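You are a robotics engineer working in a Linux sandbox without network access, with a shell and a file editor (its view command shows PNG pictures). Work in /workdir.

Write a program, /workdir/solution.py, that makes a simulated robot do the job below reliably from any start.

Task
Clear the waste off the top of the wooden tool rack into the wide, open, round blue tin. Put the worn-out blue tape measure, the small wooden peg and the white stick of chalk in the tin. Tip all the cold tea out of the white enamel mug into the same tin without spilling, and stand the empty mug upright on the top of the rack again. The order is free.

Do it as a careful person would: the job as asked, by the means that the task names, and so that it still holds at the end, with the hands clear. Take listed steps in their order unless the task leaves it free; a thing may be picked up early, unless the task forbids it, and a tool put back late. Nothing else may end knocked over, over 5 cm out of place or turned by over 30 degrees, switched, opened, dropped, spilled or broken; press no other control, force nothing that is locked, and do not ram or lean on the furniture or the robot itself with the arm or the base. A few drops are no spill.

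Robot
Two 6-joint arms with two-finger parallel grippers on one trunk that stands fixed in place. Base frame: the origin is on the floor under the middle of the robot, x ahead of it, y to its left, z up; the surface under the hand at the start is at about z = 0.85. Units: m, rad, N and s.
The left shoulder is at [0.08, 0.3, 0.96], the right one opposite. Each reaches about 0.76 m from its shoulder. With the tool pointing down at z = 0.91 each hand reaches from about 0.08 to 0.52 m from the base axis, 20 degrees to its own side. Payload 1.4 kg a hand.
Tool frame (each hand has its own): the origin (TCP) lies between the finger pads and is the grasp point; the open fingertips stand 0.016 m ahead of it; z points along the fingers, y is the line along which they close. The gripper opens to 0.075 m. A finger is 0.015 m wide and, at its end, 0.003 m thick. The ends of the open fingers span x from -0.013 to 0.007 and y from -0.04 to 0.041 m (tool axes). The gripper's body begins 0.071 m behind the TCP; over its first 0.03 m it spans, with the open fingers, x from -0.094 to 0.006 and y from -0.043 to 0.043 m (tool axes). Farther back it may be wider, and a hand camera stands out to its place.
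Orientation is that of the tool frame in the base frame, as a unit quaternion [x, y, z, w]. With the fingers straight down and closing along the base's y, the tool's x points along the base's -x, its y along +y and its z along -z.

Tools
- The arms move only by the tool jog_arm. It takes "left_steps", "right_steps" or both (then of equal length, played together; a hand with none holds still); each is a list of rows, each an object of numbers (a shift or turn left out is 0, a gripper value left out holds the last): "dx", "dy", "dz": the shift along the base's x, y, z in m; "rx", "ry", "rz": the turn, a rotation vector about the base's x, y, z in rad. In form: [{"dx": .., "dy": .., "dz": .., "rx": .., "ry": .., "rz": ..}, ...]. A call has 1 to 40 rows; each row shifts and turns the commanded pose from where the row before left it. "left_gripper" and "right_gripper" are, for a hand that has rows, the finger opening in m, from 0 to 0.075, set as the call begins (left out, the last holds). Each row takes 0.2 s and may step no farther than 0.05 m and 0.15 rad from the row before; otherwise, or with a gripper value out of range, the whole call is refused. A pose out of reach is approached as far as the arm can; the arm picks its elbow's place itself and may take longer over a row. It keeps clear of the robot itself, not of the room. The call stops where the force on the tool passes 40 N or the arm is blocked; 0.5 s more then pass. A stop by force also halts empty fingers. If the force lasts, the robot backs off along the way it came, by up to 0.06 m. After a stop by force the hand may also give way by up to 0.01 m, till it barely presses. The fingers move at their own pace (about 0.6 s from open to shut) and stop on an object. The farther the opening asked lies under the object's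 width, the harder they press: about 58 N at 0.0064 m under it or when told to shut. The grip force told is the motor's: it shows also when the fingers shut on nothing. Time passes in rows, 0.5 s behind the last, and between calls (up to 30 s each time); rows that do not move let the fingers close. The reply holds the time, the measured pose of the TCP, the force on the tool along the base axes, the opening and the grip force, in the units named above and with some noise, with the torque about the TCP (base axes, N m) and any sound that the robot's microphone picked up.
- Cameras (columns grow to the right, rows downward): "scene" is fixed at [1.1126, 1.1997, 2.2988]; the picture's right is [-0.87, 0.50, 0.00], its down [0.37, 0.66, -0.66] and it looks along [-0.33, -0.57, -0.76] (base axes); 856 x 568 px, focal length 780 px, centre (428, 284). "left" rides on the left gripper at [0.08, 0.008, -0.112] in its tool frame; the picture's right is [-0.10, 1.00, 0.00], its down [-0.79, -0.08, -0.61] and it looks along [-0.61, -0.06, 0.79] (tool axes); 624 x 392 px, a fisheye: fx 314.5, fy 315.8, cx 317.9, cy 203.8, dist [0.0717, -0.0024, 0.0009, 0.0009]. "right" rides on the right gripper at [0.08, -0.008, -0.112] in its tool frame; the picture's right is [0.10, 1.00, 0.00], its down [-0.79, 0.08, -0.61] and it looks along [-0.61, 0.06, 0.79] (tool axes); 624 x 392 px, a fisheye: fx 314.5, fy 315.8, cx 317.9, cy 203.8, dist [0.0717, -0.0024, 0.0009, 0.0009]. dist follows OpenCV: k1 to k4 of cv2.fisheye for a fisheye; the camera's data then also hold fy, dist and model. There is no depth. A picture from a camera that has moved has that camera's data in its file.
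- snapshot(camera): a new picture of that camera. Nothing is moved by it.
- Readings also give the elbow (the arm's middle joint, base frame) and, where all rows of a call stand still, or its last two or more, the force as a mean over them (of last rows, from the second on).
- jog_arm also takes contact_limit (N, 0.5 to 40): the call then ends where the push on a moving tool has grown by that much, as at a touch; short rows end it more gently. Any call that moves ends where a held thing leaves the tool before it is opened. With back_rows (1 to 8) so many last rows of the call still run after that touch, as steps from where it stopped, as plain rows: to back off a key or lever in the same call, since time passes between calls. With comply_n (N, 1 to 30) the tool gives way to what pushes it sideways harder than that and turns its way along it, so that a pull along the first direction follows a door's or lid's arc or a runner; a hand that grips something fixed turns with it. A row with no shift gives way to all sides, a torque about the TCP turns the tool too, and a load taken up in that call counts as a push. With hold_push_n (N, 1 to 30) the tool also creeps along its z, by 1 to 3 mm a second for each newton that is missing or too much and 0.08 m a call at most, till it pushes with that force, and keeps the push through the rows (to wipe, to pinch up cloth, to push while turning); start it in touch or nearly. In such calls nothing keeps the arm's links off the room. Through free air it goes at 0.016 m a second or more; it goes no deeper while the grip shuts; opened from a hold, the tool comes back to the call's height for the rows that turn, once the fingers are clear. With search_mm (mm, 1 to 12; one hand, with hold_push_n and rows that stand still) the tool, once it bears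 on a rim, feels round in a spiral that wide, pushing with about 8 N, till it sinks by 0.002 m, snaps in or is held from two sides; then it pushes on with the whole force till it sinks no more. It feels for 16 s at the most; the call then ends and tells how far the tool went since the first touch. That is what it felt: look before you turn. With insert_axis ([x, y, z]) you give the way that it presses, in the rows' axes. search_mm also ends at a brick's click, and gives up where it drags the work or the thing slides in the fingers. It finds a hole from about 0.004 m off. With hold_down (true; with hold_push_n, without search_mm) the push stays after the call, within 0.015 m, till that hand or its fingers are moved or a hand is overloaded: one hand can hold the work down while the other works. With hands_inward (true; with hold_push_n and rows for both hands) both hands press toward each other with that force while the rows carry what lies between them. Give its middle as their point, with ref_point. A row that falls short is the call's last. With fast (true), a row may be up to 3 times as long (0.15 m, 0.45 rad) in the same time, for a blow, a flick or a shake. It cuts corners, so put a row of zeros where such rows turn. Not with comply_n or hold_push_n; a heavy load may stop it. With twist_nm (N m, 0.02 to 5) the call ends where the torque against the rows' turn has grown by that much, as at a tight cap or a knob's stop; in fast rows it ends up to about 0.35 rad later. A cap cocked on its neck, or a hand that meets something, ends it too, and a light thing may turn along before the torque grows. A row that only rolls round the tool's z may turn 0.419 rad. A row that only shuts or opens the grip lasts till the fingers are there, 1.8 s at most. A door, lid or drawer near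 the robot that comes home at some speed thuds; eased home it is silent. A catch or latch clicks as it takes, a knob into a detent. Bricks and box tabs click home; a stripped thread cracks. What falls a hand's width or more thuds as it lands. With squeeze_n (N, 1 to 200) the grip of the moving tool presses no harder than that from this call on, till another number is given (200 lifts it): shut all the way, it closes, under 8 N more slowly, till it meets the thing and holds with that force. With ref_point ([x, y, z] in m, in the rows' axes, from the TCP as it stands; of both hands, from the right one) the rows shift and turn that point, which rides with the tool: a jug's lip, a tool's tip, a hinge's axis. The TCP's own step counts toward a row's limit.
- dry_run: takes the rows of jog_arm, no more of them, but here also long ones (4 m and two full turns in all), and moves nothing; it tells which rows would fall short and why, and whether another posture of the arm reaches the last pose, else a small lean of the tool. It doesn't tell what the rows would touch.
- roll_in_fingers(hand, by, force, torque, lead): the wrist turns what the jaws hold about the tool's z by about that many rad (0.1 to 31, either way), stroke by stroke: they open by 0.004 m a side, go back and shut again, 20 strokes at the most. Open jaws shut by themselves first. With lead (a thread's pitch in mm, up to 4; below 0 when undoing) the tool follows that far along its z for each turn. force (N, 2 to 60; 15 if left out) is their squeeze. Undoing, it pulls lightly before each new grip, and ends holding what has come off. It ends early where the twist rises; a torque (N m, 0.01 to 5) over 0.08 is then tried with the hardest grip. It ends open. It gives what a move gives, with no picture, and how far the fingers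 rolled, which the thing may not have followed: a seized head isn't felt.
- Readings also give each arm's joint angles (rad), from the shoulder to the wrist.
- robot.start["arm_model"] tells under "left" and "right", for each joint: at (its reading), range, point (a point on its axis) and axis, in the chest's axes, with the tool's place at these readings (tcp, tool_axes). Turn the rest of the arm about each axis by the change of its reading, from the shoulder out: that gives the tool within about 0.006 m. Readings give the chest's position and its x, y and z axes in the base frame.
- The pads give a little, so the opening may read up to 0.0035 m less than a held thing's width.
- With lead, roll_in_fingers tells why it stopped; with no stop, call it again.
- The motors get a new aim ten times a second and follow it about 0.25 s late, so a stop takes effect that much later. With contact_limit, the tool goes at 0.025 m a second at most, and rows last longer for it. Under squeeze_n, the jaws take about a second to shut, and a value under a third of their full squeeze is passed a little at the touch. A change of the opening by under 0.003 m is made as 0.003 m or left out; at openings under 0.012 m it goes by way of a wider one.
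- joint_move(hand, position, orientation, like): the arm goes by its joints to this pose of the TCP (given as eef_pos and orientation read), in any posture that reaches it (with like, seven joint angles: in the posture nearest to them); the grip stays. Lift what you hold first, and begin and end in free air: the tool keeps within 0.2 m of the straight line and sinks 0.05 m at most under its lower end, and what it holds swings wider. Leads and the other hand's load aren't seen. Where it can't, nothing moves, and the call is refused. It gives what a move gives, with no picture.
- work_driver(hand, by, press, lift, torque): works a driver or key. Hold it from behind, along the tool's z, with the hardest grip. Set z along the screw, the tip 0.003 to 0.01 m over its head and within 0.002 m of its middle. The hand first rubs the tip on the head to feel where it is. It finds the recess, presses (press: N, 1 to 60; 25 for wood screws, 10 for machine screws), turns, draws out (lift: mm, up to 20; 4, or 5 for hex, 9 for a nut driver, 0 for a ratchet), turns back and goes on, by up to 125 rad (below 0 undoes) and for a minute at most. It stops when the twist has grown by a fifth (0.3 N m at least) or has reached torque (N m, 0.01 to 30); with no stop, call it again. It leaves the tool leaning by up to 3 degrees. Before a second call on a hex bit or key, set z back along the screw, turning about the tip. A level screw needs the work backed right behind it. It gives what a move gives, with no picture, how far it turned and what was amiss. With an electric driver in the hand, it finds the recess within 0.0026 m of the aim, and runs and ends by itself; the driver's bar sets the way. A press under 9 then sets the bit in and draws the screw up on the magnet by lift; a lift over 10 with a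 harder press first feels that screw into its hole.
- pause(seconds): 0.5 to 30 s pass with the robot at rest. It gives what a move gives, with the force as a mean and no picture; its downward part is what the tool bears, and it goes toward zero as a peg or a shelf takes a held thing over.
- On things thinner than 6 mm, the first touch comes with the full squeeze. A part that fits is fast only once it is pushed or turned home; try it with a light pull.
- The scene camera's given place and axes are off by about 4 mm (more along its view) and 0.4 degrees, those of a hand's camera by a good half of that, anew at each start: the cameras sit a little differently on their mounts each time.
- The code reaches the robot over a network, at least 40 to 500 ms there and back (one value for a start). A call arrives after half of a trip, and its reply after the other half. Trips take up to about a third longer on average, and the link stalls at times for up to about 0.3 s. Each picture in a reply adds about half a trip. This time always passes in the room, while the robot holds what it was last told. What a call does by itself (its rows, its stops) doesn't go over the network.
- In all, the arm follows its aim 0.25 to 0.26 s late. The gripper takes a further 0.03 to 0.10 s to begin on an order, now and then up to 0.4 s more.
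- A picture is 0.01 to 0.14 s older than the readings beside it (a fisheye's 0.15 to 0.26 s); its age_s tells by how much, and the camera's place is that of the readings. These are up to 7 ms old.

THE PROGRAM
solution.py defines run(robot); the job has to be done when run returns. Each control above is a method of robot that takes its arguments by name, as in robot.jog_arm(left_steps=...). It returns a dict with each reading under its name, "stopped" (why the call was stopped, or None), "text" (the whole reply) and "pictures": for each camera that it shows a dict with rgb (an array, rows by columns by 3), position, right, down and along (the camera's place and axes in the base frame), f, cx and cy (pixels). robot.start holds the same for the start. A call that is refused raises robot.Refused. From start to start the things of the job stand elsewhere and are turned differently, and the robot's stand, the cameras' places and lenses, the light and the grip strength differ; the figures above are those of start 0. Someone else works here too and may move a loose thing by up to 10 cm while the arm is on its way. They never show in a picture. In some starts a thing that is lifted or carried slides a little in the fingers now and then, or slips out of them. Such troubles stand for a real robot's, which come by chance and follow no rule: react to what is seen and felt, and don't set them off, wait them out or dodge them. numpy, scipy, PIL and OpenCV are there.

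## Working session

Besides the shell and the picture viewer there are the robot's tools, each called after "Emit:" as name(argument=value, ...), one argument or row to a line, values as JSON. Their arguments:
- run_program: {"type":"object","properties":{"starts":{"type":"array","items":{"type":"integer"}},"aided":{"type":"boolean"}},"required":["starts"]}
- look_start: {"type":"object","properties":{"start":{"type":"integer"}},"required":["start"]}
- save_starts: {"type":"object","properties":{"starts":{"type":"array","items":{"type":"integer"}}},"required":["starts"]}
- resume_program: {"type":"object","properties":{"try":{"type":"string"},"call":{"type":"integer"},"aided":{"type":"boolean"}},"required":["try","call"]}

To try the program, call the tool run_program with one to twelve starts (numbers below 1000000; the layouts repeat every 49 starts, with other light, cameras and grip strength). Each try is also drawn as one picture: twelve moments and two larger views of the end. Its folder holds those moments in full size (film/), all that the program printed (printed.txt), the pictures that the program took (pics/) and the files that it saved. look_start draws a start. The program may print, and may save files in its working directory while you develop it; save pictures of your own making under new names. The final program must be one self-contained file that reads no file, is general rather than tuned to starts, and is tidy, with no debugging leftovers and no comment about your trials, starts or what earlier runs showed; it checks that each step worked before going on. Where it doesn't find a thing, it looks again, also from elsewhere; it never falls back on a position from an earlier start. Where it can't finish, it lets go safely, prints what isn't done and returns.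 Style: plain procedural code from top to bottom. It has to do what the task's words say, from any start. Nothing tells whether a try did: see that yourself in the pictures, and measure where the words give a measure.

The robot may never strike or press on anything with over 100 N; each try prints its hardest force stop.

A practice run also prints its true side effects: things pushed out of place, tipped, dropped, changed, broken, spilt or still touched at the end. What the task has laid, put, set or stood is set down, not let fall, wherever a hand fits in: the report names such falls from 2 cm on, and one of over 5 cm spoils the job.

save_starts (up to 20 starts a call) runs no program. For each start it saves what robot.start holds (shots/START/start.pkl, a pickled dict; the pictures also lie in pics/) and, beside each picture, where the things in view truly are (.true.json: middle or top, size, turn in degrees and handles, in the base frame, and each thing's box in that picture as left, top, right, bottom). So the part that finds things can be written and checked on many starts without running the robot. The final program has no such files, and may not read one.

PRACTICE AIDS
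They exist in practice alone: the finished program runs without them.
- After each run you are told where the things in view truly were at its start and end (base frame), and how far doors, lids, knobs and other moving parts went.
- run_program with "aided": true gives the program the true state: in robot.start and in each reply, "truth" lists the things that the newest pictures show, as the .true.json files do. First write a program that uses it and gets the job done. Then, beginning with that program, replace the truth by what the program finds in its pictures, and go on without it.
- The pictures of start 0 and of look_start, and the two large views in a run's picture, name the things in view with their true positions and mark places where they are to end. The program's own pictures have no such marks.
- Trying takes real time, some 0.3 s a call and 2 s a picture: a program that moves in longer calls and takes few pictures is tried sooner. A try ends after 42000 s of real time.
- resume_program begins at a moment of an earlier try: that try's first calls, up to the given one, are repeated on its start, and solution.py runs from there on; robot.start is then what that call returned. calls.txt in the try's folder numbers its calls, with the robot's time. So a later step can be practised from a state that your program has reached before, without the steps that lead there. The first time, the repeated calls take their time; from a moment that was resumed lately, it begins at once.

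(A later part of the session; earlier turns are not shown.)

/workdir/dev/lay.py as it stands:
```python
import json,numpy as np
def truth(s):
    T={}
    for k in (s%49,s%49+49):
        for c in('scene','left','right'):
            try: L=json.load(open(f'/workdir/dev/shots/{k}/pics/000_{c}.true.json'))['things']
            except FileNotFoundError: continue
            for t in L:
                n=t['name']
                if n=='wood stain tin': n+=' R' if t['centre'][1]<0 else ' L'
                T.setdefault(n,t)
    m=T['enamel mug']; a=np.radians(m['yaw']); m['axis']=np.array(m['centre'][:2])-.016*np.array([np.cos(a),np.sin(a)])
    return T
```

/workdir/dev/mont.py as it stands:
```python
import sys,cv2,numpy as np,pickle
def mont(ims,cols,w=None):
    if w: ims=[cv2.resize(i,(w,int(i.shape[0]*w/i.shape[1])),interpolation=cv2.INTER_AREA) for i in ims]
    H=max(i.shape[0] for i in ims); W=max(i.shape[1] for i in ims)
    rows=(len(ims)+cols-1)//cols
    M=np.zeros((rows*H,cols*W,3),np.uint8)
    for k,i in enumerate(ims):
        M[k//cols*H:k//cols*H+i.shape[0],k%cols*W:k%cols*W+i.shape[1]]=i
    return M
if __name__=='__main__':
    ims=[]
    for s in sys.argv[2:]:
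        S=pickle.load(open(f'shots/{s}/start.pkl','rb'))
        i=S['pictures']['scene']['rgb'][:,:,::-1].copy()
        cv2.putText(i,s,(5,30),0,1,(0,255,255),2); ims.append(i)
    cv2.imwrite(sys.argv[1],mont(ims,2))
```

Emit:
run_program(
  starts=[151,153,155,157,158,160,161,162],
)

```text
start 151: the program ran to its end; ended at 321 s after 138 calls; force stops 0; side effects: none; picture: runs/016_start151/film.png
truly, at the start (base frame, m): tape measure middle [0.493, -0.41, 0.883], turned -133.0 degrees; biscuit tin middle [0.486, -0.129, 0.892], turned -90.0 degrees; chalk stick middle [0.424, 0.268, 0.856], turned 121.0 degrees; beech peg middle [0.548, 0.371, 0.859], turned 174.0 degrees; enamel mug middle [0.555, 0.155, 0.89], turned -11.0 degrees; tool rack top top [0.65, -0.15, 0.85], turned -90.0 degrees; crane pendant in button middle [0.464, -0.64, 0.909], slid to -0.0 (shut 0.0, open 0.004); crane pendant out button middle [0.516, -0.64, 0.909], slid to -0.0 (shut 0.0, open 0.004); crane pendant middle [0.55, -0.64, 0.875], turned -90.0 degrees; crane pendant down button middle [0.568, -0.64, 0.909], slid to -0.0 (shut 0.0, open 0.004); crane pendant up button middle [0.62, -0.64, 0.909], slid to -0.0 (shut 0.0, open 0.004); wood stain tin middle [0.62, -0.404, 0.912], turned -90.0 degrees; crane pendant stop switch middle [0.682, -0.64, 0.915], turned to 0.0 degrees (shut 0.0, open 90.0); wood stain tin middle [0.77, 0.42, 0.912], turned -60.0 degrees
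truly, at the end (base frame, m): tape measure middle [0.455, -0.091, 0.887], turned -48.0 degrees; biscuit tin middle [0.486, -0.129, 0.892], turned -90.0 degrees; enamel mug middle [0.555, 0.152, 0.89], turned -32.0 degrees; tool rack top top [0.65, -0.15, 0.85], turned -90.0 degrees; crane pendant in button middle [0.464, -0.64, 0.909], slid to -0.0 (shut 0.0, open 0.004); crane pendant out button middle [0.516, -0.64, 0.909], slid to -0.0 (shut 0.0, open 0.004); wood stain tin middle [0.62, -0.404, 0.912], turned -90.0 degrees; crane pendant down button middle [0.568, -0.64, 0.909], slid to -0.0 (shut 0.0, open 0.004); crane pendant middle [0.55, -0.64, 0.875], turned -90.0 degrees; crane pendant up button middle [0.62, -0.64, 0.909], slid to -0.0 (shut 0.0, open 0.004)
truly, parts that move: crane pendant in button slides from 0 (shut) to 4 (open) mm: -0 at the start, -0 to -0 on the way, -0 at the end; crane pendant out button slides from 0 (shut) to 4 (open) mm: -0 at the start, -0 to -0 on the way, -0 at the end; crane pendant down button slides from 0 (shut) to 4 (open) mm: -0 at the start, -0 to -0 on the way, -0 at the end; crane pendant up button slides from 0 (shut) to 4 (open) mm: -0 at the start, -0 to -0 on the way, -0 at the end; crane pendant stop switch turns from 0 (shut) to 90 (open) degrees: 0 at the start, 0 to 0 on the way, 0 at the end

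start 153: the program ran to its end; ended at 349 s after 151 calls; force stops 0; side effects: none; picture: runs/016_start153/film.png
truly, at the start (base frame, m): tape measure middle [0.397, -0.419, 0.883], turned -110.0 degrees; biscuit tin middle [0.423, -0.118, 0.892], turned -99.0 degrees; chalk stick middle [0.363, 0.226, 0.856], turned -123.0 degrees; beech peg middle [0.524, 0.298, 0.859], turned 128.0 degrees; enamel mug middle [0.573, 0.106, 0.89], turned -177.0 degrees; tool rack top top [0.6, -0.15, 0.85], turned -90.0 degrees; wood stain tin middle [0.52, -0.44, 0.912], turned -90.0 degrees; crane pendant in button middle [0.414, -0.64, 0.909], slid to -0.0 (shut 0.0, open 0.004); crane pendant out button middle [0.466, -0.64, 0.909], slid to -0.0 (shut 0.0, open 0.004); wood stain tin middle [0.72, 0.42, 0.912], turned -60.0 degrees; crane pendant middle [0.5, -0.64, 0.875], turned -90.0 degrees; crane pendant down button middle [0.518, -0.64, 0.909], slid to -0.0 (shut 0.0, open 0.004); crane pendant up button middle [0.57, -0.64, 0.909], slid to -0.0 (shut 0.0, open 0.004); spirit level middle [0.73, -0.1, 0.876], turned 88.0 degrees; crane pendant stop switch middle [0.632, -0.64, 0.915], turned to 0.0 degrees (shut 0.0, open 90.0); sealant cartridge middle [0.83, 0.3, 0.992], turned -125.0 degrees
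truly, at the end (base frame, m): tape measure middle [0.467, -0.131, 0.892], turned 114.0 degrees; biscuit tin middle [0.423, -0.118, 0.892], turned -99.0 degrees; chalk stick middle [0.43, -0.063, 0.86], turned 120.0 degrees; enamel mug middle [0.547, 0.123, 0.89], turned 168.0 degrees; tool rack top top [0.6, -0.15, 0.85], turned -90.0 degrees; wood stain tin middle [0.52, -0.44, 0.912], turned -90.0 degrees; crane pendant in button middle [0.414, -0.64, 0.909], slid to -0.0 (shut 0.0, open 0.004); crane pendant out button middle [0.466, -0.64, 0.909], slid to -0.0 (shut 0.0, open 0.004); crane pendant down button middle [0.518, -0.64, 0.909], slid to -0.0 (shut 0.0, open 0.004); crane pendant middle [0.5, -0.64, 0.875], turned -90.0 degrees; crane pendant up button middle [0.57, -0.64, 0.909], slid to -0.0 (shut 0.0, open 0.004); crane pendant stop switch middle [0.632, -0.64, 0.915], turned to 0.0 degrees (shut 0.0, open 90.0)
truly, parts that move: crane pendant in button slides from 0 (shut) to 4 (open) mm: -0 at the start, -0 to -0 on the way, -0 at the end; crane pendant out button slides from 0 (shut) to 4 (open) mm: -0 at the start, -0 to -0 on the way, -0 at the end; crane pendant down button slides from 0 (shut) to 4 (open) mm: -0 at the start, -0 to -0 on the way, -0 at the end; crane pendant up button slides from 0 (shut) to 4 (open) mm: -0 at the start, -0 to -0 on the way, -0 at the end; crane pendant stop switch turns from 0 (shut) to 90 (open) degrees: 0 at the start, 0 to 0 on the way, 0 at the end

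start 155: the program ran to its end; ended at 336 s after 141 calls; force stops 0; side effects: none; picture: runs/016_start155/film.png
truly, at the start (base frame, m): tape measure middle [0.559, -0.277, 0.883], turned 10.0 degrees; biscuit tin middle [0.624, -0.085, 0.892], turned 164.0 degrees; chalk stick middle [0.511, 0.169, 0.856], turned 94.0 degrees; beech peg middle [0.462, 0.313, 0.859], turned 126.0 degrees; enamel mug middle [0.65, 0.222, 0.89], turned 144.0 degrees; tool rack top top [0.7, -0.1, 0.85], turned -90.0 degrees; crane pendant in button middle [0.514, -0.59, 0.909], slid to -0.0 (shut 0.0, open 0.004); wood stain tin middle [0.67, -0.457, 0.912], turned -90.0 degrees; crane pendant out button middle [0.566, -0.59, 0.909], slid to -0.0 (shut 0.0, open 0.004); crane pendant middle [0.6, -0.59, 0.875], turned -90.0 degrees; crane pendant down button middle [0.618, -0.59, 0.909], slid to -0.0 (shut 0.0, open 0.004); crane pendant up button middle [0.67, -0.59, 0.909], slid to -0.0 (shut 0.0, open 0.004); crane pendant stop switch middle [0.732, -0.59, 0.915], turned to 0.0 degrees (shut 0.0, open 90.0)
truly, at the end (base frame, m): tape measure middle [0.598, -0.075, 0.887], turned 31.0 degrees; biscuit tin middle [0.624, -0.085, 0.892], turned 164.0 degrees; beech peg middle [0.628, -0.124, 0.863], turned 178.0 degrees; enamel mug middle [0.576, 0.223, 0.89], turned -178.0 degrees; tool rack top top [0.7, -0.1, 0.85], turned -90.0 degrees; crane pendant in button middle [0.514, -0.59, 0.909], slid to -0.0 (shut 0.0, open 0.004); crane pendant out button middle [0.566, -0.59, 0.909], slid to -0.0 (shut 0.0, open 0.004); crane pendant down button middle [0.618, -0.59, 0.909], slid to -0.0 (shut 0.0, open 0.004); wood stain tin middle [0.67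, -0.457, 0.912], turned -90.0 degrees; crane pendant middle [0.6, -0.59, 0.875], turned -90.0 degrees
truly, parts that move: crane pendant in button slides from 0 (shut) to 4 (open) mm: -0 at the start, -0 to -0 on the way, -0 at the end; crane pendant out button slides from 0 (shut) to 4 (open) mm: -0 at the start, -0 to -0 on the way, -0 at the end; crane pendant down button slides from 0 (shut) to 4 (open) mm: -0 at the start, -0 to -0 on the way, -0 at the end; crane pendant up button slides from 0 (shut) to 4 (open) mm: -0 at the start, -0 to -0 on the way, -0 at the end; crane pendant stop switch turns from 0 (shut) to 90 (open) degrees: 0 at the start, 0 to 0 on the way, 0 at the end

start 157: the program ran to its end; ended at 394 s after 162 calls; force stops 0; side effects: none; picture: runs/016_start157/film.png
truly, at the start (base frame, m): tape measure middle [0.448, -0.445, 0.883], turned 85.0 degrees; biscuit tin middle [0.611, -0.094, 0.892], turned -175.0 degrees; chalk stick middle [0.548, 0.045, 0.856], turned -166.0 degrees; beech peg middle [0.546, 0.225, 0.859], turned -38.0 degrees; enamel mug middle [0.699, 0.266, 0.89], turned 93.0 degrees; tool rack top top [0.65, -0.1, 0.85], turned -90.0 degrees; crane pendant in button middle [0.463, -0.591, 0.909], slid to -0.0 (shut 0.0, open 0.004); crane pendant out button middle [0.515, -0.59, 0.909], slid to -0.0 (shut 0.0, open 0.004); crane pendant middle [0.549, -0.59, 0.875], turned -90.0 degrees; wood stain tin middle [0.62, -0.465, 0.912], turned -90.0 degrees; crane pendant stop switch middle [0.681, -0.589, 0.915], turned to 0.0 degrees (shut 0.0, open 90.0); wood stain tin middle [0.77, 0.47, 0.912], turned -60.0 degrees
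truly, at the end (base frame, m): tape measure middle [0.596, -0.061, 0.887], turned -160.0 degrees; biscuit tin middle [0.611, -0.094, 0.892], turned -175.0 degrees; enamel mug middle [0.452, 0.064, 0.89], turned 64.0 degrees; tool rack top top [0.65, -0.1, 0.85], turned -90.0 degrees; crane pendant in button middle [0.463, -0.591, 0.909], slid to -0.0 (shut 0.0, open 0.004); crane pendant out button middle [0.515, -0.59, 0.909], slid to -0.0 (shut 0.0, open 0.004); crane pendant down button middle [0.567, -0.59, 0.909], slid to -0.0 (shut 0.0, open 0.004); wood stain tin middle [0.62, -0.465, 0.912], turned -90.0 degrees; crane pendant middle [0.549, -0.59, 0.875], turned -90.0 degrees; crane pendant up button middle [0.619, -0.589, 0.909], slid to -0.0 (shut 0.0, open 0.004)
truly, parts that move: crane pendant in button slides from 0 (shut) to 4 (open) mm: -0 at the start, -0 to -0 on the way, -0 at the end; crane pendant out button slides from 0 (shut) to 4 (open) mm: -0 at the start, -0 to -0 on the way, -0 at the end; crane pendant stop switch turns from 0 (shut) to 90 (open) degrees: 0 at the start, 0 to 0 on the way, 0 at the end; crane pendant down button slides from 0 (shut) to 4 (open) mm: -0 at the start, -0 to -0 on the way, -0 at the end; crane pendant up button slides from 0 (shut) to 4 (open) mm: -0 at the start, -0 to -0 on the way, -0 at the end

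start 158: the program ran to its end; ended at 499 s after 218 calls; force stops 0; side effects: none; picture: runs/016_start158/film.png
truly, at the start (base frame, m): tape measure middle [0.466, -0.412, 0.883], turned -89.0 degrees; biscuit tin middle [0.536, -0.229, 0.892], turned 74.0 degrees; chalk stick middle [0.468, 0.061, 0.856], turned 70.0 degrees; beech peg middle [0.453, 0.288, 0.859], turned 110.0 degrees; enamel mug middle [0.628, 0.19, 0.89], turned -84.0 degrees; tool rack top top [0.65, -0.2, 0.85], turned -90.0 degrees; crane pendant in button middle [0.464, -0.69, 0.909], slid to -0.0 (shut 0.0, open 0.004); crane pendant out button middle [0.516, -0.69, 0.909], slid to -0.0 (shut 0.0, open 0.004); wood stain tin middle [0.562, -0.49, 0.912], turned -90.0 degrees; crane pendant middle [0.55, -0.69, 0.875], turned -90.0 degrees; crane pendant down button middle [0.568, -0.69, 0.909], slid to -0.0 (shut 0.0, open 0.004); crane pendant up button middle [0.62, -0.69, 0.909], slid to -0.0 (shut 0.0, open 0.004); wood stain tin middle [0.77, 0.37, 0.912], turned -60.0 degrees; crane pendant stop switch middle [0.682, -0.69, 0.915], turned to 0.0 degrees (shut 0.0, open 90.0)
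truly, at the end (base frame, m): tape measure middle [0.531, -0.181, 0.887], turned 158.0 degrees; biscuit tin middle [0.535, -0.227, 0.892], turned 73.0 degrees; enamel mug middle [0.472, 0.044, 0.89], turned -73.0 degrees; tool rack top top [0.65, -0.2, 0.85], turned -90.0 degrees; wood stain tin middle [0.562, -0.49, 0.912], turned -90.0 degrees; crane pendant in button middle [0.464, -0.69, 0.909], slid to -0.0 (shut 0.0, open 0.004); crane pendant out button middle [0.516, -0.69, 0.909], slid to -0.0 (shut 0.0, open 0.004); crane pendant down button middle [0.568, -0.69, 0.909], slid to -0.0 (shut 0.0, open 0.004); crane pendant middle [0.55, -0.69, 0.875], turned -90.0 degrees
truly, parts that move: crane pendant in button slides from 0 (shut) to 4 (open) mm: -0 at the start, -0 to -0 on the way, -0 at the end; crane pendant out button slides from 0 (shut) to 4 (open) mm: -0 at the start, -0 to -0 on the way, -0 at the end; crane pendant down button slides from 0 (shut) to 4 (open) mm: -0 at the start, -0 to -0 on the way, -0 at the end; crane pendant up button slides from 0 (shut) to 4 (open) mm: -0 at the start, -0 to -0 on the way, -0 at the end; crane pendant stop switch turns from 0 (shut) to 90 (open) degrees: 0 at the start, 0 to 0 on the way, 0 at the end

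start 160: the program ran to its end; ended at 386 s after 160 calls; force stops 0; side effects: none; picture: runs/016_start160/film.png
truly, at the start (base frame, m): tape measure middle [0.466, -0.317, 0.883], turned 125.0 degrees; biscuit tin middle [0.602, -0.094, 0.892], turned 9.0 degrees; chalk stick middle [0.464, 0.326, 0.856], turned 173.0 degrees; beech peg middle [0.41, 0.481, 0.859], turned 81.0 degrees; enamel mug middle [0.597, 0.404, 0.89], turned -166.0 degrees; tool rack top top [0.65, 0.05, 0.85], turned -90.0 degrees; crane pendant in button middle [0.46, -0.444, 0.909], slid to -0.0 (shut 0.0, open 0.004); crane pendant out button middle [0.512, -0.441, 0.909], slid to -0.0 (shut 0.0, open 0.004); crane pendant middle [0.546, -0.44, 0.875], turned -88.0 degrees; crane pendant down button middle [0.564, -0.439, 0.909], slid to -0.0 (shut 0.0, open 0.004); wood stain tin middle [0.62, -0.315, 0.912], turned -90.0 degrees; crane pendant stop switch middle [0.678, -0.435, 0.915], turned to 0.0 degrees (shut 0.0, open 90.0); wood screw box middle [0.48, 0.1, 0.525], turned -91.0 degrees; spirit level middle [0.78, 0.1, 0.876], turned 88.0 degrees; wood screw box middle [0.494, 0.25, 0.455], turned -90.0 degrees
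truly, at the end (base frame, m): tape measure middle [0.582, -0.077, 0.887], turned -174.0 degrees; biscuit tin middle [0.602, -0.094, 0.892], turned 9.0 degrees; beech peg middle [0.41, 0.481, 0.859], turned 81.0 degrees; enamel mug middle [0.572, 0.408, 0.89], turned -176.0 degrees; tool rack top top [0.65, 0.05, 0.85], turned -90.0 degrees; crane pendant in button middle [0.46, -0.444, 0.909], slid to -0.0 (shut 0.0, open 0.004); crane pendant out button middle [0.512, -0.441, 0.909], slid to -0.0 (shut 0.0, open 0.004); crane pendant down button middle [0.564, -0.439, 0.909], slid to -0.0 (shut 0.0, open 0.004); crane pendant middle [0.546, -0.44, 0.875], turned -88.0 degrees; crane pendant up button middle [0.616, -0.437, 0.909], slid to -0.0 (shut 0.0, open 0.004); wood stain tin middle [0.62, -0.315, 0.912], turned -90.0 degrees; crane pendant stop switch middle [0.678, -0.435, 0.915], turned to 0.0 degrees (shut 0.0, open 90.0)
truly, parts that move: crane pendant in button slides from 0 (shut) to 4 (open) mm: -0 at the start, -0 to -0 on the way, -0 at the end; crane pendant out button slides from 0 (shut) to 4 (open) mm: -0 at the start, -0 to -0 on the way, -0 at the end; crane pendant down button slides from 0 (shut) to 4 (open) mm: -0 at the start, -0 to -0 on the way, -0 at the end; crane pendant stop switch turns from 0 (shut) to 90 (open) degrees: 0 at the start, 0 to 0 on the way, 0 at the end; crane pendant up button slides from 0 (shut) to 4 (open) mm: -0 at the start, -0 to -0 on the way, -0 at the end
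Not done: the peg is not in the tin

start 161: the program ran to its end; ended at 419 s after 168 calls; force stops 0; side effects: none; picture: runs/016_start161/film.png
truly, at the start (base frame, m): tape measure middle [0.455, -0.33, 0.883], turned -147.0 degrees; biscuit tin middle [0.534, -0.027, 0.892], turned 76.0 degrees; chalk stick middle [0.597, 0.208, 0.856], turned 87.0 degrees; beech peg middle [0.534, 0.411, 0.859], turned 102.0 degrees; enamel mug middle [0.739, 0.228, 0.89], turned -1.0 degrees; tool rack top top [0.65, -0.15, 0.85], turned -90.0 degrees; crane pendant in button middle [0.464, -0.64, 0.909], slid to -0.0 (shut 0.0, open 0.004); crane pendant out button middle [0.516, -0.64, 0.909], slid to -0.0 (shut 0.0, open 0.004); crane pendant middle [0.55, -0.64, 0.875], turned -90.0 degrees; crane pendant down button middle [0.568, -0.64, 0.909], slid to -0.0 (shut 0.0, open 0.004); crane pendant up button middle [0.62, -0.64, 0.909], slid to -0.0 (shut 0.0, open 0.004); wood stain tin middle [0.62, -0.384, 0.912], turned -90.0 degrees; crane pendant stop switch middle [0.682, -0.64, 0.915], turned to 0.0 degrees (shut 0.0, open 90.0); wood stain tin middle [0.77, 0.42, 0.912], turned -60.0 degrees
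truly, at the end (base frame, m): tape measure middle [0.541, -0.063, 0.887], turned -112.0 degrees; biscuit tin middle [0.534, -0.027, 0.892], turned 76.0 degrees; chalk stick middle [0.504, -0.098, 0.86], turned -23.0 degrees; enamel mug middle [0.597, 0.245, 0.89], turned 1.0 degrees; tool rack top top [0.65, -0.15, 0.85], turned -90.0 degrees; crane pendant in button middle [0.464, -0.64, 0.909], slid to -0.0 (shut 0.0, open 0.004); crane pendant out button middle [0.516, -0.64, 0.909], slid to -0.0 (shut 0.0, open 0.004); wood stain tin middle [0.62, -0.384, 0.912], turned -90.0 degrees; crane pendant down button middle [0.568, -0.64, 0.909], slid to -0.0 (shut 0.0, open 0.004); crane pendant middle [0.55, -0.64, 0.875], turned -90.0 degrees; crane pendant up button middle [0.62, -0.64, 0.909], slid to -0.0 (shut 0.0, open 0.004)
truly, parts that move: crane pendant in button slides from 0 (shut) to 4 (open) mm: -0 at the start, -0 to -0 on the way, -0 at the end; crane pendant out button slides from 0 (shut) to 4 (open) mm: -0 at the start, -0 to -0 on the way, -0 at the end; crane pendant down button slides from 0 (shut) to 4 (open) mm: -0 at the start, -0 to -0 on the way, -0 at the end; crane pendant up button slides from 0 (shut) to 4 (open) mm: -0 at the start, -0 to -0 on the way, -0 at the end; crane pendant stop switch turns from 0 (shut) to 90 (open) degrees: 0 at the start, 0 to 0 on the way, 0 at the end

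start 162: the program ran to its end; ended at 336 s after 143 calls; force stops 0; side effects: none; picture: runs/016_start162/film.png
truly, at the start (base frame, m): tape measure middle [0.589, -0.289, 0.883], turned 133.0 degrees; biscuit tin middle [0.515, -0.047, 0.892], turned 164.0 degrees; chalk stick middle [0.425, 0.115, 0.856], turned 11.0 degrees; beech peg middle [0.567, 0.336, 0.859], turned 73.0 degrees; enamel mug middle [0.628, 0.182, 0.89], turned 73.0 degrees; tool rack top top [0.65, -0.15, 0.85], turned -90.0 degrees; wood stain tin middle [0.62, -0.4, 0.912], turned -90.0 degrees; crane pendant in button middle [0.464, -0.64, 0.909], slid to -0.0 (shut 0.0, open 0.004); crane pendant out button middle [0.516, -0.64, 0.909], slid to -0.0 (shut 0.0, open 0.004); crane pendant middle [0.55, -0.64, 0.875], turned -90.0 degrees; crane pendant down button middle [0.568, -0.64, 0.909], slid to -0.0 (shut 0.0, open 0.004); wood stain tin middle [0.77, 0.42, 0.912], turned -60.0 degrees; crane pendant up button middle [0.62, -0.64, 0.909], slid to -0.0 (shut 0.0, open 0.004); spirit level middle [0.78, -0.1, 0.876], turned 88.0 degrees; crane pendant stop switch middle [0.682, -0.64, 0.915], turned to 0.0 degrees (shut 0.0, open 90.0)
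truly, at the end (base frame, m): tape measure middle [0.509, -0.009, 0.887], turned -150.0 degrees; biscuit tin middle [0.515, -0.047, 0.892], turned 164.0 degrees; beech peg middle [0.5, -0.093, 0.863], turned -165.0 degrees; enamel mug middle [0.566, 0.191, 0.89], turned 127.0 degrees; tool rack top top [0.65, -0.15, 0.85], turned -90.0 degrees; crane pendant in button middle [0.464, -0.64, 0.909], slid to -0.0 (shut 0.0, open 0.004); crane pendant out button middle [0.516, -0.64, 0.909], slid to -0.0 (shut 0.0, open 0.004); wood stain tin middle [0.62, -0.4, 0.912], turned -90.0 degrees; crane pendant down button middle [0.568, -0.64, 0.909], slid to -0.0 (shut 0.0, open 0.004); crane pendant middle [0.55, -0.64, 0.875], turned -90.0 degrees; crane pendant up button middle [0.62, -0.64, 0.909], slid to -0.0 (shut 0.0, open 0.004)
truly, parts that move: crane pendant in button slides from 0 (shut) to 4 (open) mm: -0 at the start, -0 to -0 on the way, -0 at the end; crane pendant out button slides from 0 (shut) to 4 (open) mm: -0 at the start, -0 to -0 on the way, -0 at the end; crane pendant down button slides from 0 (shut) to 4 (open) mm: -0 at the start, -0 to -0 on the way, -0 at the end; crane pendant up button slides from 0 (shut) to 4 (open) mm: -0 at the start, -0 to -0 on the way, -0 at the end; crane pendant stop switch turns from 0 (shut) to 90 (open) degrees: 0 at the start, 0 to 0 on the way, 0 at the end
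```

```bash
cd /workdir && grep -E "update|=====|calibrated|plan" runs/016_start160/log.txt | cut -c1-200
```

```text
51 calibrated left 0.83 [-0.4 -0.2 -0.1  2.2  0.6  4. ] [ 6.5 -1.7 -1.7]
51 calibrated right 0.81 [ 0.1  0.2  0.2  1.4 -1.8 -0.2] [ 4.4  7.  -1.5]
51 update tin 11 ('tin', array([597.9, -92.5, 850. ]), 'yaw 0 score 0.87/0.09 sight 4.30')
51 update mug 11 ('mug', array([610.2, 409.7, 850. ]), 'yaw -164 score 0.84/0.11 sight 1.59')
51 update chalk 11 ('chalk', array([462.2, 327.3, 850. ]), 'yaw -7 score 0.87/0.12 sight 2.92')
51 update peg 11 ('peg', array([377.2, 471.2, 850. ]), 'yaw 89 score 0.39/0.27 sight 1.59')
51 update tape 11 ('tape', array([ 463.9, -313.8,  850. ]), 'yaw 129 score 0.64/0.31 sight 3.40')
51 plan left chalk None cost 2.1 [-0.127, 0.513, -0.005, 0.029, 0.048, 0.866, -0.666, -0.241, -0.676, 0.028, 0.048]
51 plan right chalk None cost 14.7 [-0.288, 1.079, 0.903, 0.03, -0.313, 0.564, 0.014, -0.309, -0.003, 0.027, 0.002]
51 plan left chalk right cost 1.3 [1.745, 0.0, 1.951, 0.005, 1.136, 0.005, 2.408, -1.0, 0.057, 0.01, 0.029]
84 update chalk 1 ('chalk', array([462.4, 326.9, 850. ]), 'yaw -8 score 0.87/0.34 sight 1.00')
106 update tin 3 ('tin', array([598. , -91.6, 850. ]), 'yaw 0 score 0.42/0.05 sight 0.79')
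118 update tin 3 ('tin', array([597.5, -92. , 850. ]), 'yaw 0 score 0.40/0.09 sight 0.79')
118 ===== chalk True 118.3
171 calibrated left 0.82 [-0.5 -0.4 -0.3  2.7  0.7  4. ] [ 8.3 -2.1 -3. ]
171 calibrated right 0.82 [ 0.1  0.5  0.2  1.1 -1.9 -0.2] [ 2.3  6.5 -1. ]
171 update tin 11 ('tin', array([597.9, -92.7, 850. ]), 'yaw 0 score 0.85/0.08 sight 4.26')
171 update mug 11 ('mug', array([610.5, 409.6, 850. ]), 'yaw -168 score 0.87/0.03 sight 1.81')
171 update peg 11 ('peg', array([377. , 471.6, 850. ]), 'yaw 88 score 0.40/0.30 sight 1.61')
171 update tape 11 ('tape', array([ 464.1, -314.2,  850. ]), 'yaw 126 score 0.62/0.27 sight 2.52')
171 plan left mug None cost 1.3 [0.296, 1.031, 1.0, 0.01, 0.002, -0.152, -0.198, -0.895, 2.07, -0.016, 0.028, 0.017, -0.025, 0.178, 0.124, 0.133]
216 update tin 3 ('tin', array([597.8, -92.3, 850. ]), 'yaw 0 score 0.32/0.08 sight 0.78')
261 update tin 3 ('tin', array([597.9, -92.4, 850. ]), 'yaw 0 score 0.59/0.00 sight 0.40')
293 update mug 4 ('mug', array([586.6, 409.2, 850. ]), 'yaw -176 score 1.09/0.07 sight 2.68')
293 ===== mug True 293.1
293 plan left tape None cost 21.4 [0.108, 1.082, -0.793, 0.05, -0.021, 0.833, 0.056, -0.06, 0.206, 0.037, 0.182]
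293 plan right tape None cost 0.9 [-1.009, 0.519, -0.107, 0.002, -0.377, 0.5, 0.024, -0.187, 0.253, 0.0, 0.225]
303 update tape 1 ('tape', array([ 463.4, -319. ,  850. ]), 'yaw 122 score 0.63/0.31 sight 0.79')
320 update tin 3 ('tin', array([597.9, -90.6, 850. ]), 'yaw 0 score 0.67/0.05 sight 0.79')
333 update tin 3 ('tin', array([597.3, -91.4, 850. ]), 'yaw 0 score 0.73/0.09 sight 0.81')
333 ===== tape True 333.0
386 calibrated left 0.81 [-0.4 -0.1 -0.   2.   0.6  4.1] [ 5.8 -1.7 -0.5]
386 calibrated right 0.79 [ 0.1  0.5  0.8  0.6 -1.9 -0.2] [2.2 5.4 2. ]
386 update tin 11 ('tin', array([598. , -92.7, 850. ]), 'yaw 0 score 0.84/0.11 sight 3.92')
386 update mug 11 ('mug', array([585.6, 409.6, 850. ]), 'yaw -176 score 1.01/0.15 sight 2.31')
386 update peg 11 ('peg', array([377.5, 470.1, 850. ]), 'yaw 87 score 0.41/0.30 sight 1.61')
```

```bash
cd /workdir && cat dev/lg.py; grep -E "update|=====|calibrated|plan|held up|again|out of reach|approach|rim" runs/016_start158/log.txt | cut -c1-200
```

```text
import sys,re
run,a,b=sys.argv[1],float(sys.argv[2]),float(sys.argv[3]); al=len(sys.argv)>4
for l in open(f'/workdir/runs/{run}/log.txt'):
    try: t=float(l.split()[0])
    except: continue
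    if not a<=t<=b: continue
    if not al and re.search(r' reach \w+ None| picture | land |travel \w+ cost [01]\.|update \w+ 3 |True cost \d\d+\.',l): continue
    l=re.sub(r"array|[()']","",l); l=re.sub(r', *850\. *','',l); l=re.sub(' +',' ',l).replace('sag [0. 0. 0. 0. 0. 0.] ','')
    l=re.sub(r'((plan|approach).*cost [0-9.]*) .*',r'\1',l)
    print(l.strip()[:150])
49 calibrated left 0.66 [-0.3 -0.2 -0.3  1.7 -0.8  2.7] [-4.6 -2.3  1.7]
49 calibrated right 0.77 [-0.5 -0.3 -0.4  1.8  0.5  1.5] [-11.   -8.3  -1.5]
49 update tin 11 ('tin', array([ 524.4, -240.3,  850. ]), 'yaw 0 score 0.81/0.12 sight 3.90')
49 update mug 11 ('mug', array([619.5, 197.5, 850. ]), 'yaw -84 score 0.90/0.12 sight 3.56')
49 update chalk 11 ('chalk', array([458.4,  53.4, 850. ]), 'yaw 69 score 0.90/0.20 sight 5.07')
49 update peg 11 ('peg', array([445.1, 281.7, 850. ]), 'yaw 109 score 0.80/0.29 sight 3.52')
49 update tape 11 ('tape', array([ 454.9, -425.1,  850. ]), 'yaw -91 score 0.55/0.24 sight 1.65')
49 plan left chalk None cost 13.7 [-1.121, 0.272, 0.207, 0.001, 0.007, 0.848, -1.384, -0.479, 0.689, 0.002, 0.054]
49 plan right chalk None cost 0.4 [0.372, 0.406, -0.068, 0.028, 0.021, 0.314, 0.34, -0.408, 0.348, 0.0, 0.0]
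84 update chalk 1 ('chalk', array([459. ,  54.4, 850. ]), 'yaw 69 score 0.84/0.41 sight 1.00')
98 approach right cost 0.2 [0.08, 0.293, 0.086, -0.476, -0.017, 0.0, 0.0]
102 update tin 3 ('tin', array([ 523.9, -239.8,  850. ]), 'yaw 0 score 0.72/0.00 sight 0.77')
117 update tin 3 ('tin', array([ 522.8, -240. ,  850. ]), 'yaw 0 score 0.64/0.00 sight 0.73')
117 ===== chalk True 116.9
117 plan left peg None cost 3.8 [-0.853, 0.268, 0.29, 0.01, 0.027, 0.9, -1.251, -0.526, 0.672, 0.0, 0.117]
117 plan right peg None cost 8.8 [0.275, 0.996, -0.666, 0.04, -0.279, 0.553, -0.552, -0.107, -0.786, 0.045, 0.179]
117 plan left peg right cost 0.3 [-1.174, 0.3, 0.013, 0.005, -0.054, 0.301, 0.044, -1.0, -0.074, 0.003, 0.028]
133 update peg 1 ('peg', array([445.1, 281.6, 850. ]), 'yaw 110 score 0.73/0.52 sight 1.00')
149 approach left cost 0.1 [-0.099, 0.297, 0.003, -1.0, -0.092, 0.0, 0.058]
154 update tin 3 ('tin', array([ 523.8, -238.2,  850. ]), 'yaw 0 score 0.63/0.00 sight 0.89')
167 ===== peg False 166.6
167 plan left peg None cost 3.7 [-0.267, 0.34, -0.126, 0.006, 0.147, 0.902, 1.441, -0.625, 0.568, 0.002, 0.053]
167 plan right peg None cost 0.6 [-1.001, 0.068, 0.38, 0.021, -0.064, 0.227, -0.956, 0.256, -0.737, 0.0, 0.094]
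179 update peg 1 ('peg', array([441.7, -46.4, 850. ]), 'yaw 132 score 0.64/0.33 sight 1.00')
194 approach right cost 0.4 [0.015, 0.205, -0.89, 0.28, -0.722, 0.0, 0.113]
200 update tin 3 ('tin', array([ 523.1, -240.4,  850. ]), 'yaw 0 score 0.71/0.09 sight 0.82')
217 update tin 3 ('tin', array([ 523.6, -240.7,  850. ]), 'yaw 0 score 0.68/0.10 sight 0.84')
217 ===== peg True 216.8
217 plan left mug None cost 4.1 [-0.479, 1.132, 0.337, 0.009, 0.025, -0.192, -0.146, -1.047, 2.091, -0.024, 0.059, 0.016, -0.037, 0.185, 0.121, 0.141]
217 plan right mug None cost 17.7 [0.213, 1.292, 0.21, -0.008, 0.04, 0.457, -0.545, 0.141, 2.074, 0.009, 0.001, -0.023, 0.002, 0.175, 0.125, 0.093]
217 plan left mug right cost 0.2 [0.02, 0.715, 0.869, 0.009, 0.0, -0.045, -0.902, 0.106, 0.0]
236 rim score 0.78 [-2.2 -2.4 -0. ] along -0.7
248 in hand score 1.04 rim shift [-6.8  0.   1.3] turn [ 2.8  5.4 -1.7] up [-1.8 -1.8 56.9]
248 approach left cost 0.2 [0.023, -0.932, 0.12, 0.0]
255 in hand score 1.09 rim shift [ 0.4 -0.5  1. ] turn [ 0.4 -3.3 -0.3] up [-3.4  0.7 56.9]
255 update tin 3 ('tin', array([ 523.9, -238.5,  850. ]), 'yaw 0 score 0.50/0.06 sight 1.13')
269 ===== mug False 269.0
269 plan left mug None cost 4.0 [-0.962, 1.128, -0.454, 0.009, 0.035, 0.196, 0.121, 0.804, 2.074, -0.042, 0.035, 0.003, -0.041, 0.175, 0.134, 0.13]
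269 plan right mug None cost 0.6 [0.096, 0.991, 1.0, 0.008, 0.0, 0.265, -1.094, -0.478, 2.042, -0.011, 0.002, 0.004, -0.01, 0.172, 0.113, 0.121]
284 rim score 0.79 [ 1.1 -4.2  2.6] along -2.3
295 in hand score 1.02 rim shift [-2.1  0.9  8.2] turn [ 0.4  4.6 -0.5] up [ 3.3 -3.3 56.8]
295 approach right cost 0.5 [0.062, -0.735, -1.047, 2.039, -0.008, 0.001, 0.005, -0.01, 0.175, 0.115, 0.116]
303 in hand score 0.99 rim shift [0.7 0.2 3.4] turn [ 1.  -2.9 -1.4] up [  0.  -17.8  54.2]
303 update tin 3 ('tin', array([ 527.4, -249.4,  850. ]), 'yaw 0 score 0.28/0.00 sight 0.56')
337 in hand score 0.89 rim shift [-1.1 -1.7  7.5] turn [-0.8  0.8  1.1] up [  2.7 -21.9  52.5]
337 approach right cost 0.0 [0.026, -0.92, 0.113, 0.0]
345 in hand score 1.10 rim shift [-1.9  0.2  3. ] turn [ 0.1  0.4 -0.1] up [ 0.5 -0.6 57. ]
345 update tin 3 ('tin', array([ 525.3, -238.1,  850. ]), 'yaw 0 score 0.35/0.05 sight 0.19')
384 update mug 4 ('mug', array([458.9,  50.7, 850. ]), 'yaw -72 score 1.05/0.10 sight 2.69')
384 ===== mug True 384.0
384 plan right tape None cost 1.9 [-0.75, 0.08, -2.618, 0.005, 0.547, 0.0, -0.025, -0.762, 0.149, 0.0, 0.237]
391 update tape 1 ('tape', array([ 452.1, -418.7,  850. ]), 'yaw 91 score 0.51/0.36 sight 1.00')
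402 approach right cost 1.3 [0.983, 0.07, 2.618, -0.607, 0.251, 0.0, 0.124]
412 update tin 3 ('tin', array([ 522.6, -238.2,  850. ]), 'yaw 0 score 0.62/0.13 sight 0.88')
423 approach right cost 1.1 [0.019, 0.0, 0.719, -0.765, -0.172, 0.0, 0.191]
429 update tin 3 ('tin', array([ 522.7, -239.6,  850. ]), 'yaw 0 score 0.67/0.11 sight 0.85')
439 approach right cost 1.6 [-1.743, 0.051, -2.618, -1.0, -0.882, 0.0, 0.015]
446 update tin 3 ('tin', array([ 523.7, -238.5,  850. ]), 'yaw 0 score 0.53/0.18 sight 0.58')
456 ===== tape False 456.5
456 plan right tape None cost 1.1 [0.68, 0.114, -0.194, 0.014, -0.094, 0.132, 0.373, -0.121, 0.726, 0.002, 0.218]
461 update tape 1 ('tape', array([ 445.5, -395.8,  850. ]), 'yaw 37 score 0.62/0.41 sight 1.00')
472 approach right cost 0.9 [-0.178, 0.133, 0.427, -0.041, 0.733, 0.0, 0.233]
478 update tin 3 ('tin', array([ 523.1, -237.2,  850. ]), 'yaw 0 score 0.67/0.00 sight 0.74')
492 update tin 3 ('tin', array([ 522.9, -238. ,  850. ]), 'yaw 0 score 0.72/0.00 sight 0.77')
492 ===== tape True 491.8
```

```bash
cd /workdir && python dev/lg.py 016_start158 384 460 a; cat dev/kv.py dev/lib.py
```

```text
384 reach left None miss [ 2.8 0.9 -0.2] w 0.0750
384 picture 48 None
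384 update mug 4 mug, [458.9, 50.7], yaw -72 score 1.05/0.10 sight 2.69
384 tea left 0 of 105
384 tea left 0 of 105
384 tea left 0 of 105
384 tea None 0 of 105
384 ===== mug True 384.0
384 plan right tape None cost 1.9
384 travel right cost 0.7
391 reach right None miss [-3.2 -0.4 1.3] w 0.0717
391 picture 49 right
391 local right match 0.77 [ 1.9 -3.5 1.3]
391 update tape 1 tape, [ 452.1, -418.7], yaw 91 score 0.51/0.36 sight 1.00
396 reach right None miss [ 1.5 -0.3 6.9] sag [ 2.9 25.6 11.4 -13.5 -6.8 -2.5] w 0.0715
399 grasp right tape w 0.0323 52.1 None
402 reach right None miss [ 1.6 -0.2 -8. ] sag [ 0. -14. -6. -17.5 0. 0. ] w 0.0319
402 approach right cost 1.3
402 travel right cost 1.2
412 reach right None miss [ 0.5 -5.2 3.4] sag [ 0. -14. -6. -17.5 0. 0. ] w 0.0317
412 picture 50 None
412 picture 51 left
412 local left match 0.58 [-1.5 0.7 1. ]
412 picture 52 right
412 local right match 0.84 [2.5 0.4 1.1]
412 glance mug 0.43, [-1.2, -1.6, 0. ]
412 update tin 3 tin, [ 522.6, -238.2], yaw 0 score 0.62/0.13 sight 0.88
417 reach right None miss [ 2.3 -2.3 1.9] sag [ 1.9 -4.7 -0.5 -18.1 9. 4.6] w 0.0317
419 land right miss [ 1.2 -1.1 23.6] depth 0.0040 [-2.7, -0.7, 8.4]
420 land right miss [ 1.1 -0.1 22.3] depth 0.0100 [2.2, -1.4, 11.4]
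421 land right miss [ 2. -0.7 22.5] depth 0.0160 [2.9, -1.0, 15.0]
423 reach right None miss [ -2. -1.9 -14.8] w 0.0317
423 approach right cost 1.1
423 travel right cost 0.3
429 reach right None miss [ 0.8 -2.8 -2.3] w 0.0317
429 picture 53 None
429 picture 54 left
429 local left match 0.61 [ 0.4 1.7 -2.4]
429 picture 55 right
429 local right match 0.74 [ 1. -0.3 -0.5]
429 glance mug 0.43, [-0.9, -1.3, 0. ]
429 update tin 3 tin, [ 522.7, -239.6], yaw 0 score 0.67/0.11 sight 0.85
434 reach right None miss [-0.6 -2.8 -1.9] w 0.0317
436 land right miss [-0.3 -2.1 23.7] depth 0.0040 [2.7, -0.5, 10.1]
436 land right miss [-0.5 -2.1 22.7] depth 0.0100 [6.2, -1.1, 13.8]
439 reach right None miss [ -0.6 -2.7 -11.6] w 0.0317
439 approach right cost 1.6
439 travel right cost 1.1
446 reach right None miss [ 0.4 2.6 -3.2] w 0.0317
446 picture 56 None
446 picture 57 left
446 local left match 0.57 [-2.1 1. 2.3]
446 picture 58 right
446 local right match 0.79 [ 0.9 -0.9 -0.2]
446 glance mug 0.73, [-0.9, -1.2, 0. ]
446 update tin 3 tin, [ 523.7, -238.5], yaw 0 score 0.53/0.18 sight 0.58
450 reach right None miss [ 2.2 1.8 -1.8] w 0.0317
452 land right miss [ 2.2 1.5 11.8] depth 0.0040 [8.5, 0.1, 8.6]
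452 land right miss [ 1.6 1.2 11.6] depth 0.0100 [5.6, 0.8, 9.1]
456 reach right None miss [-0.6 0.3 -2. ] w 0.0497
456 ===== tape False 456.5
456 plan right tape None cost 1.1
456 travel right cost 0.3
import sys,pickle,cv2,numpy as np
run=sys.argv[1]; idx=[int(a) for a in sys.argv[2:]]
K=pickle.load(open(f'/workdir/runs/{run}/kept.pkl','rb'))
ims=[]
for i in idx:
    v=K['views'][i]; im=v['rgb'][...,::-1].copy()
    if v['hand']: im=im[::-1,::-1].copy()
    else:
        im=im[100:492,150:774].copy()
    cv2.putText(im,str(i),(5,20),0,0.7,(0,255,0),2); ims.append(im)
while len(ims)%2: ims.append(ims[0]*0)
cv2.imwrite('/workdir/pics/kv.png',np.vstack([np.hstack(ims[i:i+2]) for i in range(0,len(ims),2)]))
import pickle,types,sys,time,glob
src=''.join(open(f).read() for f in sorted(glob.glob('/workdir/src/[a-y]_*.py')))
open('/tmp/lib_src.py','w').write(src)
exec(compile(src,'/tmp/lib_src.py','exec'))
from lay import truth
from mont import mont
np.set_printoptions(precision=1,suppress=True,linewidth=200)
def load(s,run='009'):
    S=pickle.load(open(f'/workdir/shots/{s}/start.pkl','rb'))
    now.clear(); now.update(robot=types.SimpleNamespace(start=S),reading=S,pine={},error={h:np.zeros(9) for h in HANDS})
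    now['mount']={h:camera_mount(h) for h in HANDS}
    L=pickle.load(open(f'/workdir/runs/{run}_start{s}/log.pkl','rb'))
    V=[make_view(p,None if h=='scene' else h,0.) for h,q,p in L]
    paint(V); now['rack']=find_rack(V[-1:])
    now['reference']=top_view(V[-1])
    return L,V
STARTS=(2,5,21,37,48,7,12,22,25,33)
def ready(s):
    L,V=load(s); e,ev=pickle.load(open('/workdir/dev/err.pkl','rb'))[s]; now['error']=dict(e)
    for v,x in zip(V,ev):
        if x is not None: v['error']=x
    now['rack']=find_rack(V); now['views']=V
    return V
TN={'tin':'biscuit tin','mug':'enamel mug','chalk':'chalk stick','peg':'beech peg','tape':'tape measure'}
def terr(name,t,T):
    g=T[TN[name]]; c=g['axis'] if name=='mug' else np.array(g['centre'][:2]); yaw=np.degrees(np.arctan2(t['R'][1,0],t['R'][0,0]))-g['yaw']
    yaw=(yaw+180)%360-180 if name=='mug' else 0 if name=='tin' else (yaw+90)%180-90
    return (t['p'][:2]-c)*1e3,yaw
def draw(v,things):
    im=v['rgb'][...,::-1].copy()
    for t in things:
        pts=outline(v,SHAPES[t['name']],t['p'],t['R'])[0]
        if t['name']=='mug': pts=np.vstack([pts,HANDLE,ring(MUG_RADIUS,MUG_HEIGHT-.002,40)])
        for u in project(v,placed(pts,t['p'],t['R'])):
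            if 0<=u[0]<im.shape[1]-1 and 0<=u[1]<im.shape[0]-1: im[int(u[1]+.5),int(u[0]+.5)]=(0,255,0)
    return im
IDLE=(30,.23,1.05,18,0,-35)
def synth(s):
    from mkref import rack
    T=truth(s); c=rack(s)[:2]+[.65,-.15]
    now.clear(); now.update(error={h:np.zeros(9) for h in HANDS},rack=c[0],things={},reading={})
    for h in HANDS:
        q=posture(h,*IDLE); sg=SIDE[h]; now['reading'][h+'_joint angles']=[-sg*q[0],q[1],0,q[2]+np.pi/2,q[3],sg*q[4]+np.pi/2,-sg*q[5]]
    for n,k in TN.items():
        g=T[k]; now['things'][n]=dict(name=n,p=np.r_[g['axis'] if n=='mug' else g['centre'][:2],TOP],R=turn(2,rad(g['yaw'])))
    now["mug's place"]=now['things']['mug']['p']
    P=VOXELS[:,:,0,:2]; H=np.zeros(P.shape[:2])
    def cyl(x,r,h): H[np.linalg.norm(P-x,axis=-1)<r]=TOP+h
    def box(x,a,b,h): H[(abs(P-x)<[a,b]).all(-1)]=TOP+h
    cyl(c+[.12,.57],.06,.14)
    if 'wood stain tin R' in T: cyl(T['wood stain tin R']['centre'][:2],.06,.15)
    box(c+[.13,.05],.02,.23,.06); box(c+[-.1,-.49],.17,.045,.08); cyl(c+[.23,.45],.035,.29); cyl(c+[.22,.61],.035,.29); box(c+[.2,-.5],.07,.14,.29); box(c+[.5,0],.22,2,.4)
    now['clutter']=np.float32(ndimage.distance_transform_edt(VOXELS[...,2]>H[...,None])-.5)*VOXEL
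log=keep=show=vs_truth=lambda *a: None
def kept(run,only=None):
    K=pickle.load(open(f'/workdir/runs/{run}/kept.pkl','rb'))
    now.clear(); now.update(error=dict(K['error']),mount=K['mount'],rack=K['rack'],things={},pine={})
    V=[]
    for i,k in enumerate(K['views']):
        if only is not None and i not in only and i>10: V.append(None); continue
        v=make_view({a:b for a,b in k.items() if a not in('things','opening','hand')},k['hand'],k['opening']); v['things']=k['things']; v['opening']=k['opening']; V.append(v)
    paint(V); now['reference']=top_view(V[10])
    return K,V

import re
def run_truth(run):
    return truth(int(re.search(r'start(\d+)',run).group(1))%49)
def surveyed(run,extra=()):
    K,V=kept(run,list(range(11))+list(extra))
    now['rack']=find_rack(V[10:11]); now['reference']=top_view(V[10])
    m=calib(V)
    now['rack']=find_rack(V[:11])
    return K,V,m

def paint(V):
    for part in (V[:5],V[5:10],V[10:11]): 
        if part[0] is not None: add_colours(part)
    for v in V[11:]:
        if v is not None: add_colours([v])
def cal(s):
    C=pickle.load(open(f'/workdir/dev/cal_{s}.pkl','rb')); now.clear(); now.update({k:C[k] for k in('pine','error','mount','rack')},things={})
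    V=[add_colours([make_view(v,v['hand'],0.)])[0] for v in C['V']]
    now['reference']=top_view(V[10])
    return V,C['T'],C['off']
CALS=sorted(int(f.split('_')[-1][:-4]) for f in glob.glob('/workdir/dev/cal_*.pkl'))

def calib(V):
    m=[]
    for h in HANDS:
        now['error'][h],x=calibrate([v for v in V[:10] if v['hand']==h],np.zeros(9),DOUBT); m.append(x)
    return m
def loglines(run): return open(f'/workdir/runs/{run}/log.txt').read().split('\n')
def pics_before(run,pat):
    out=[];last=None
    for l in loglines(run):
        if ' picture ' in l: last=int(l.split()[2])
        elif re.search(pat,l): out.append(last)
    return out
RUNS=['010_start1']+['011_start%d'%s for s in (98,100,107,116,120,123,125)]
```

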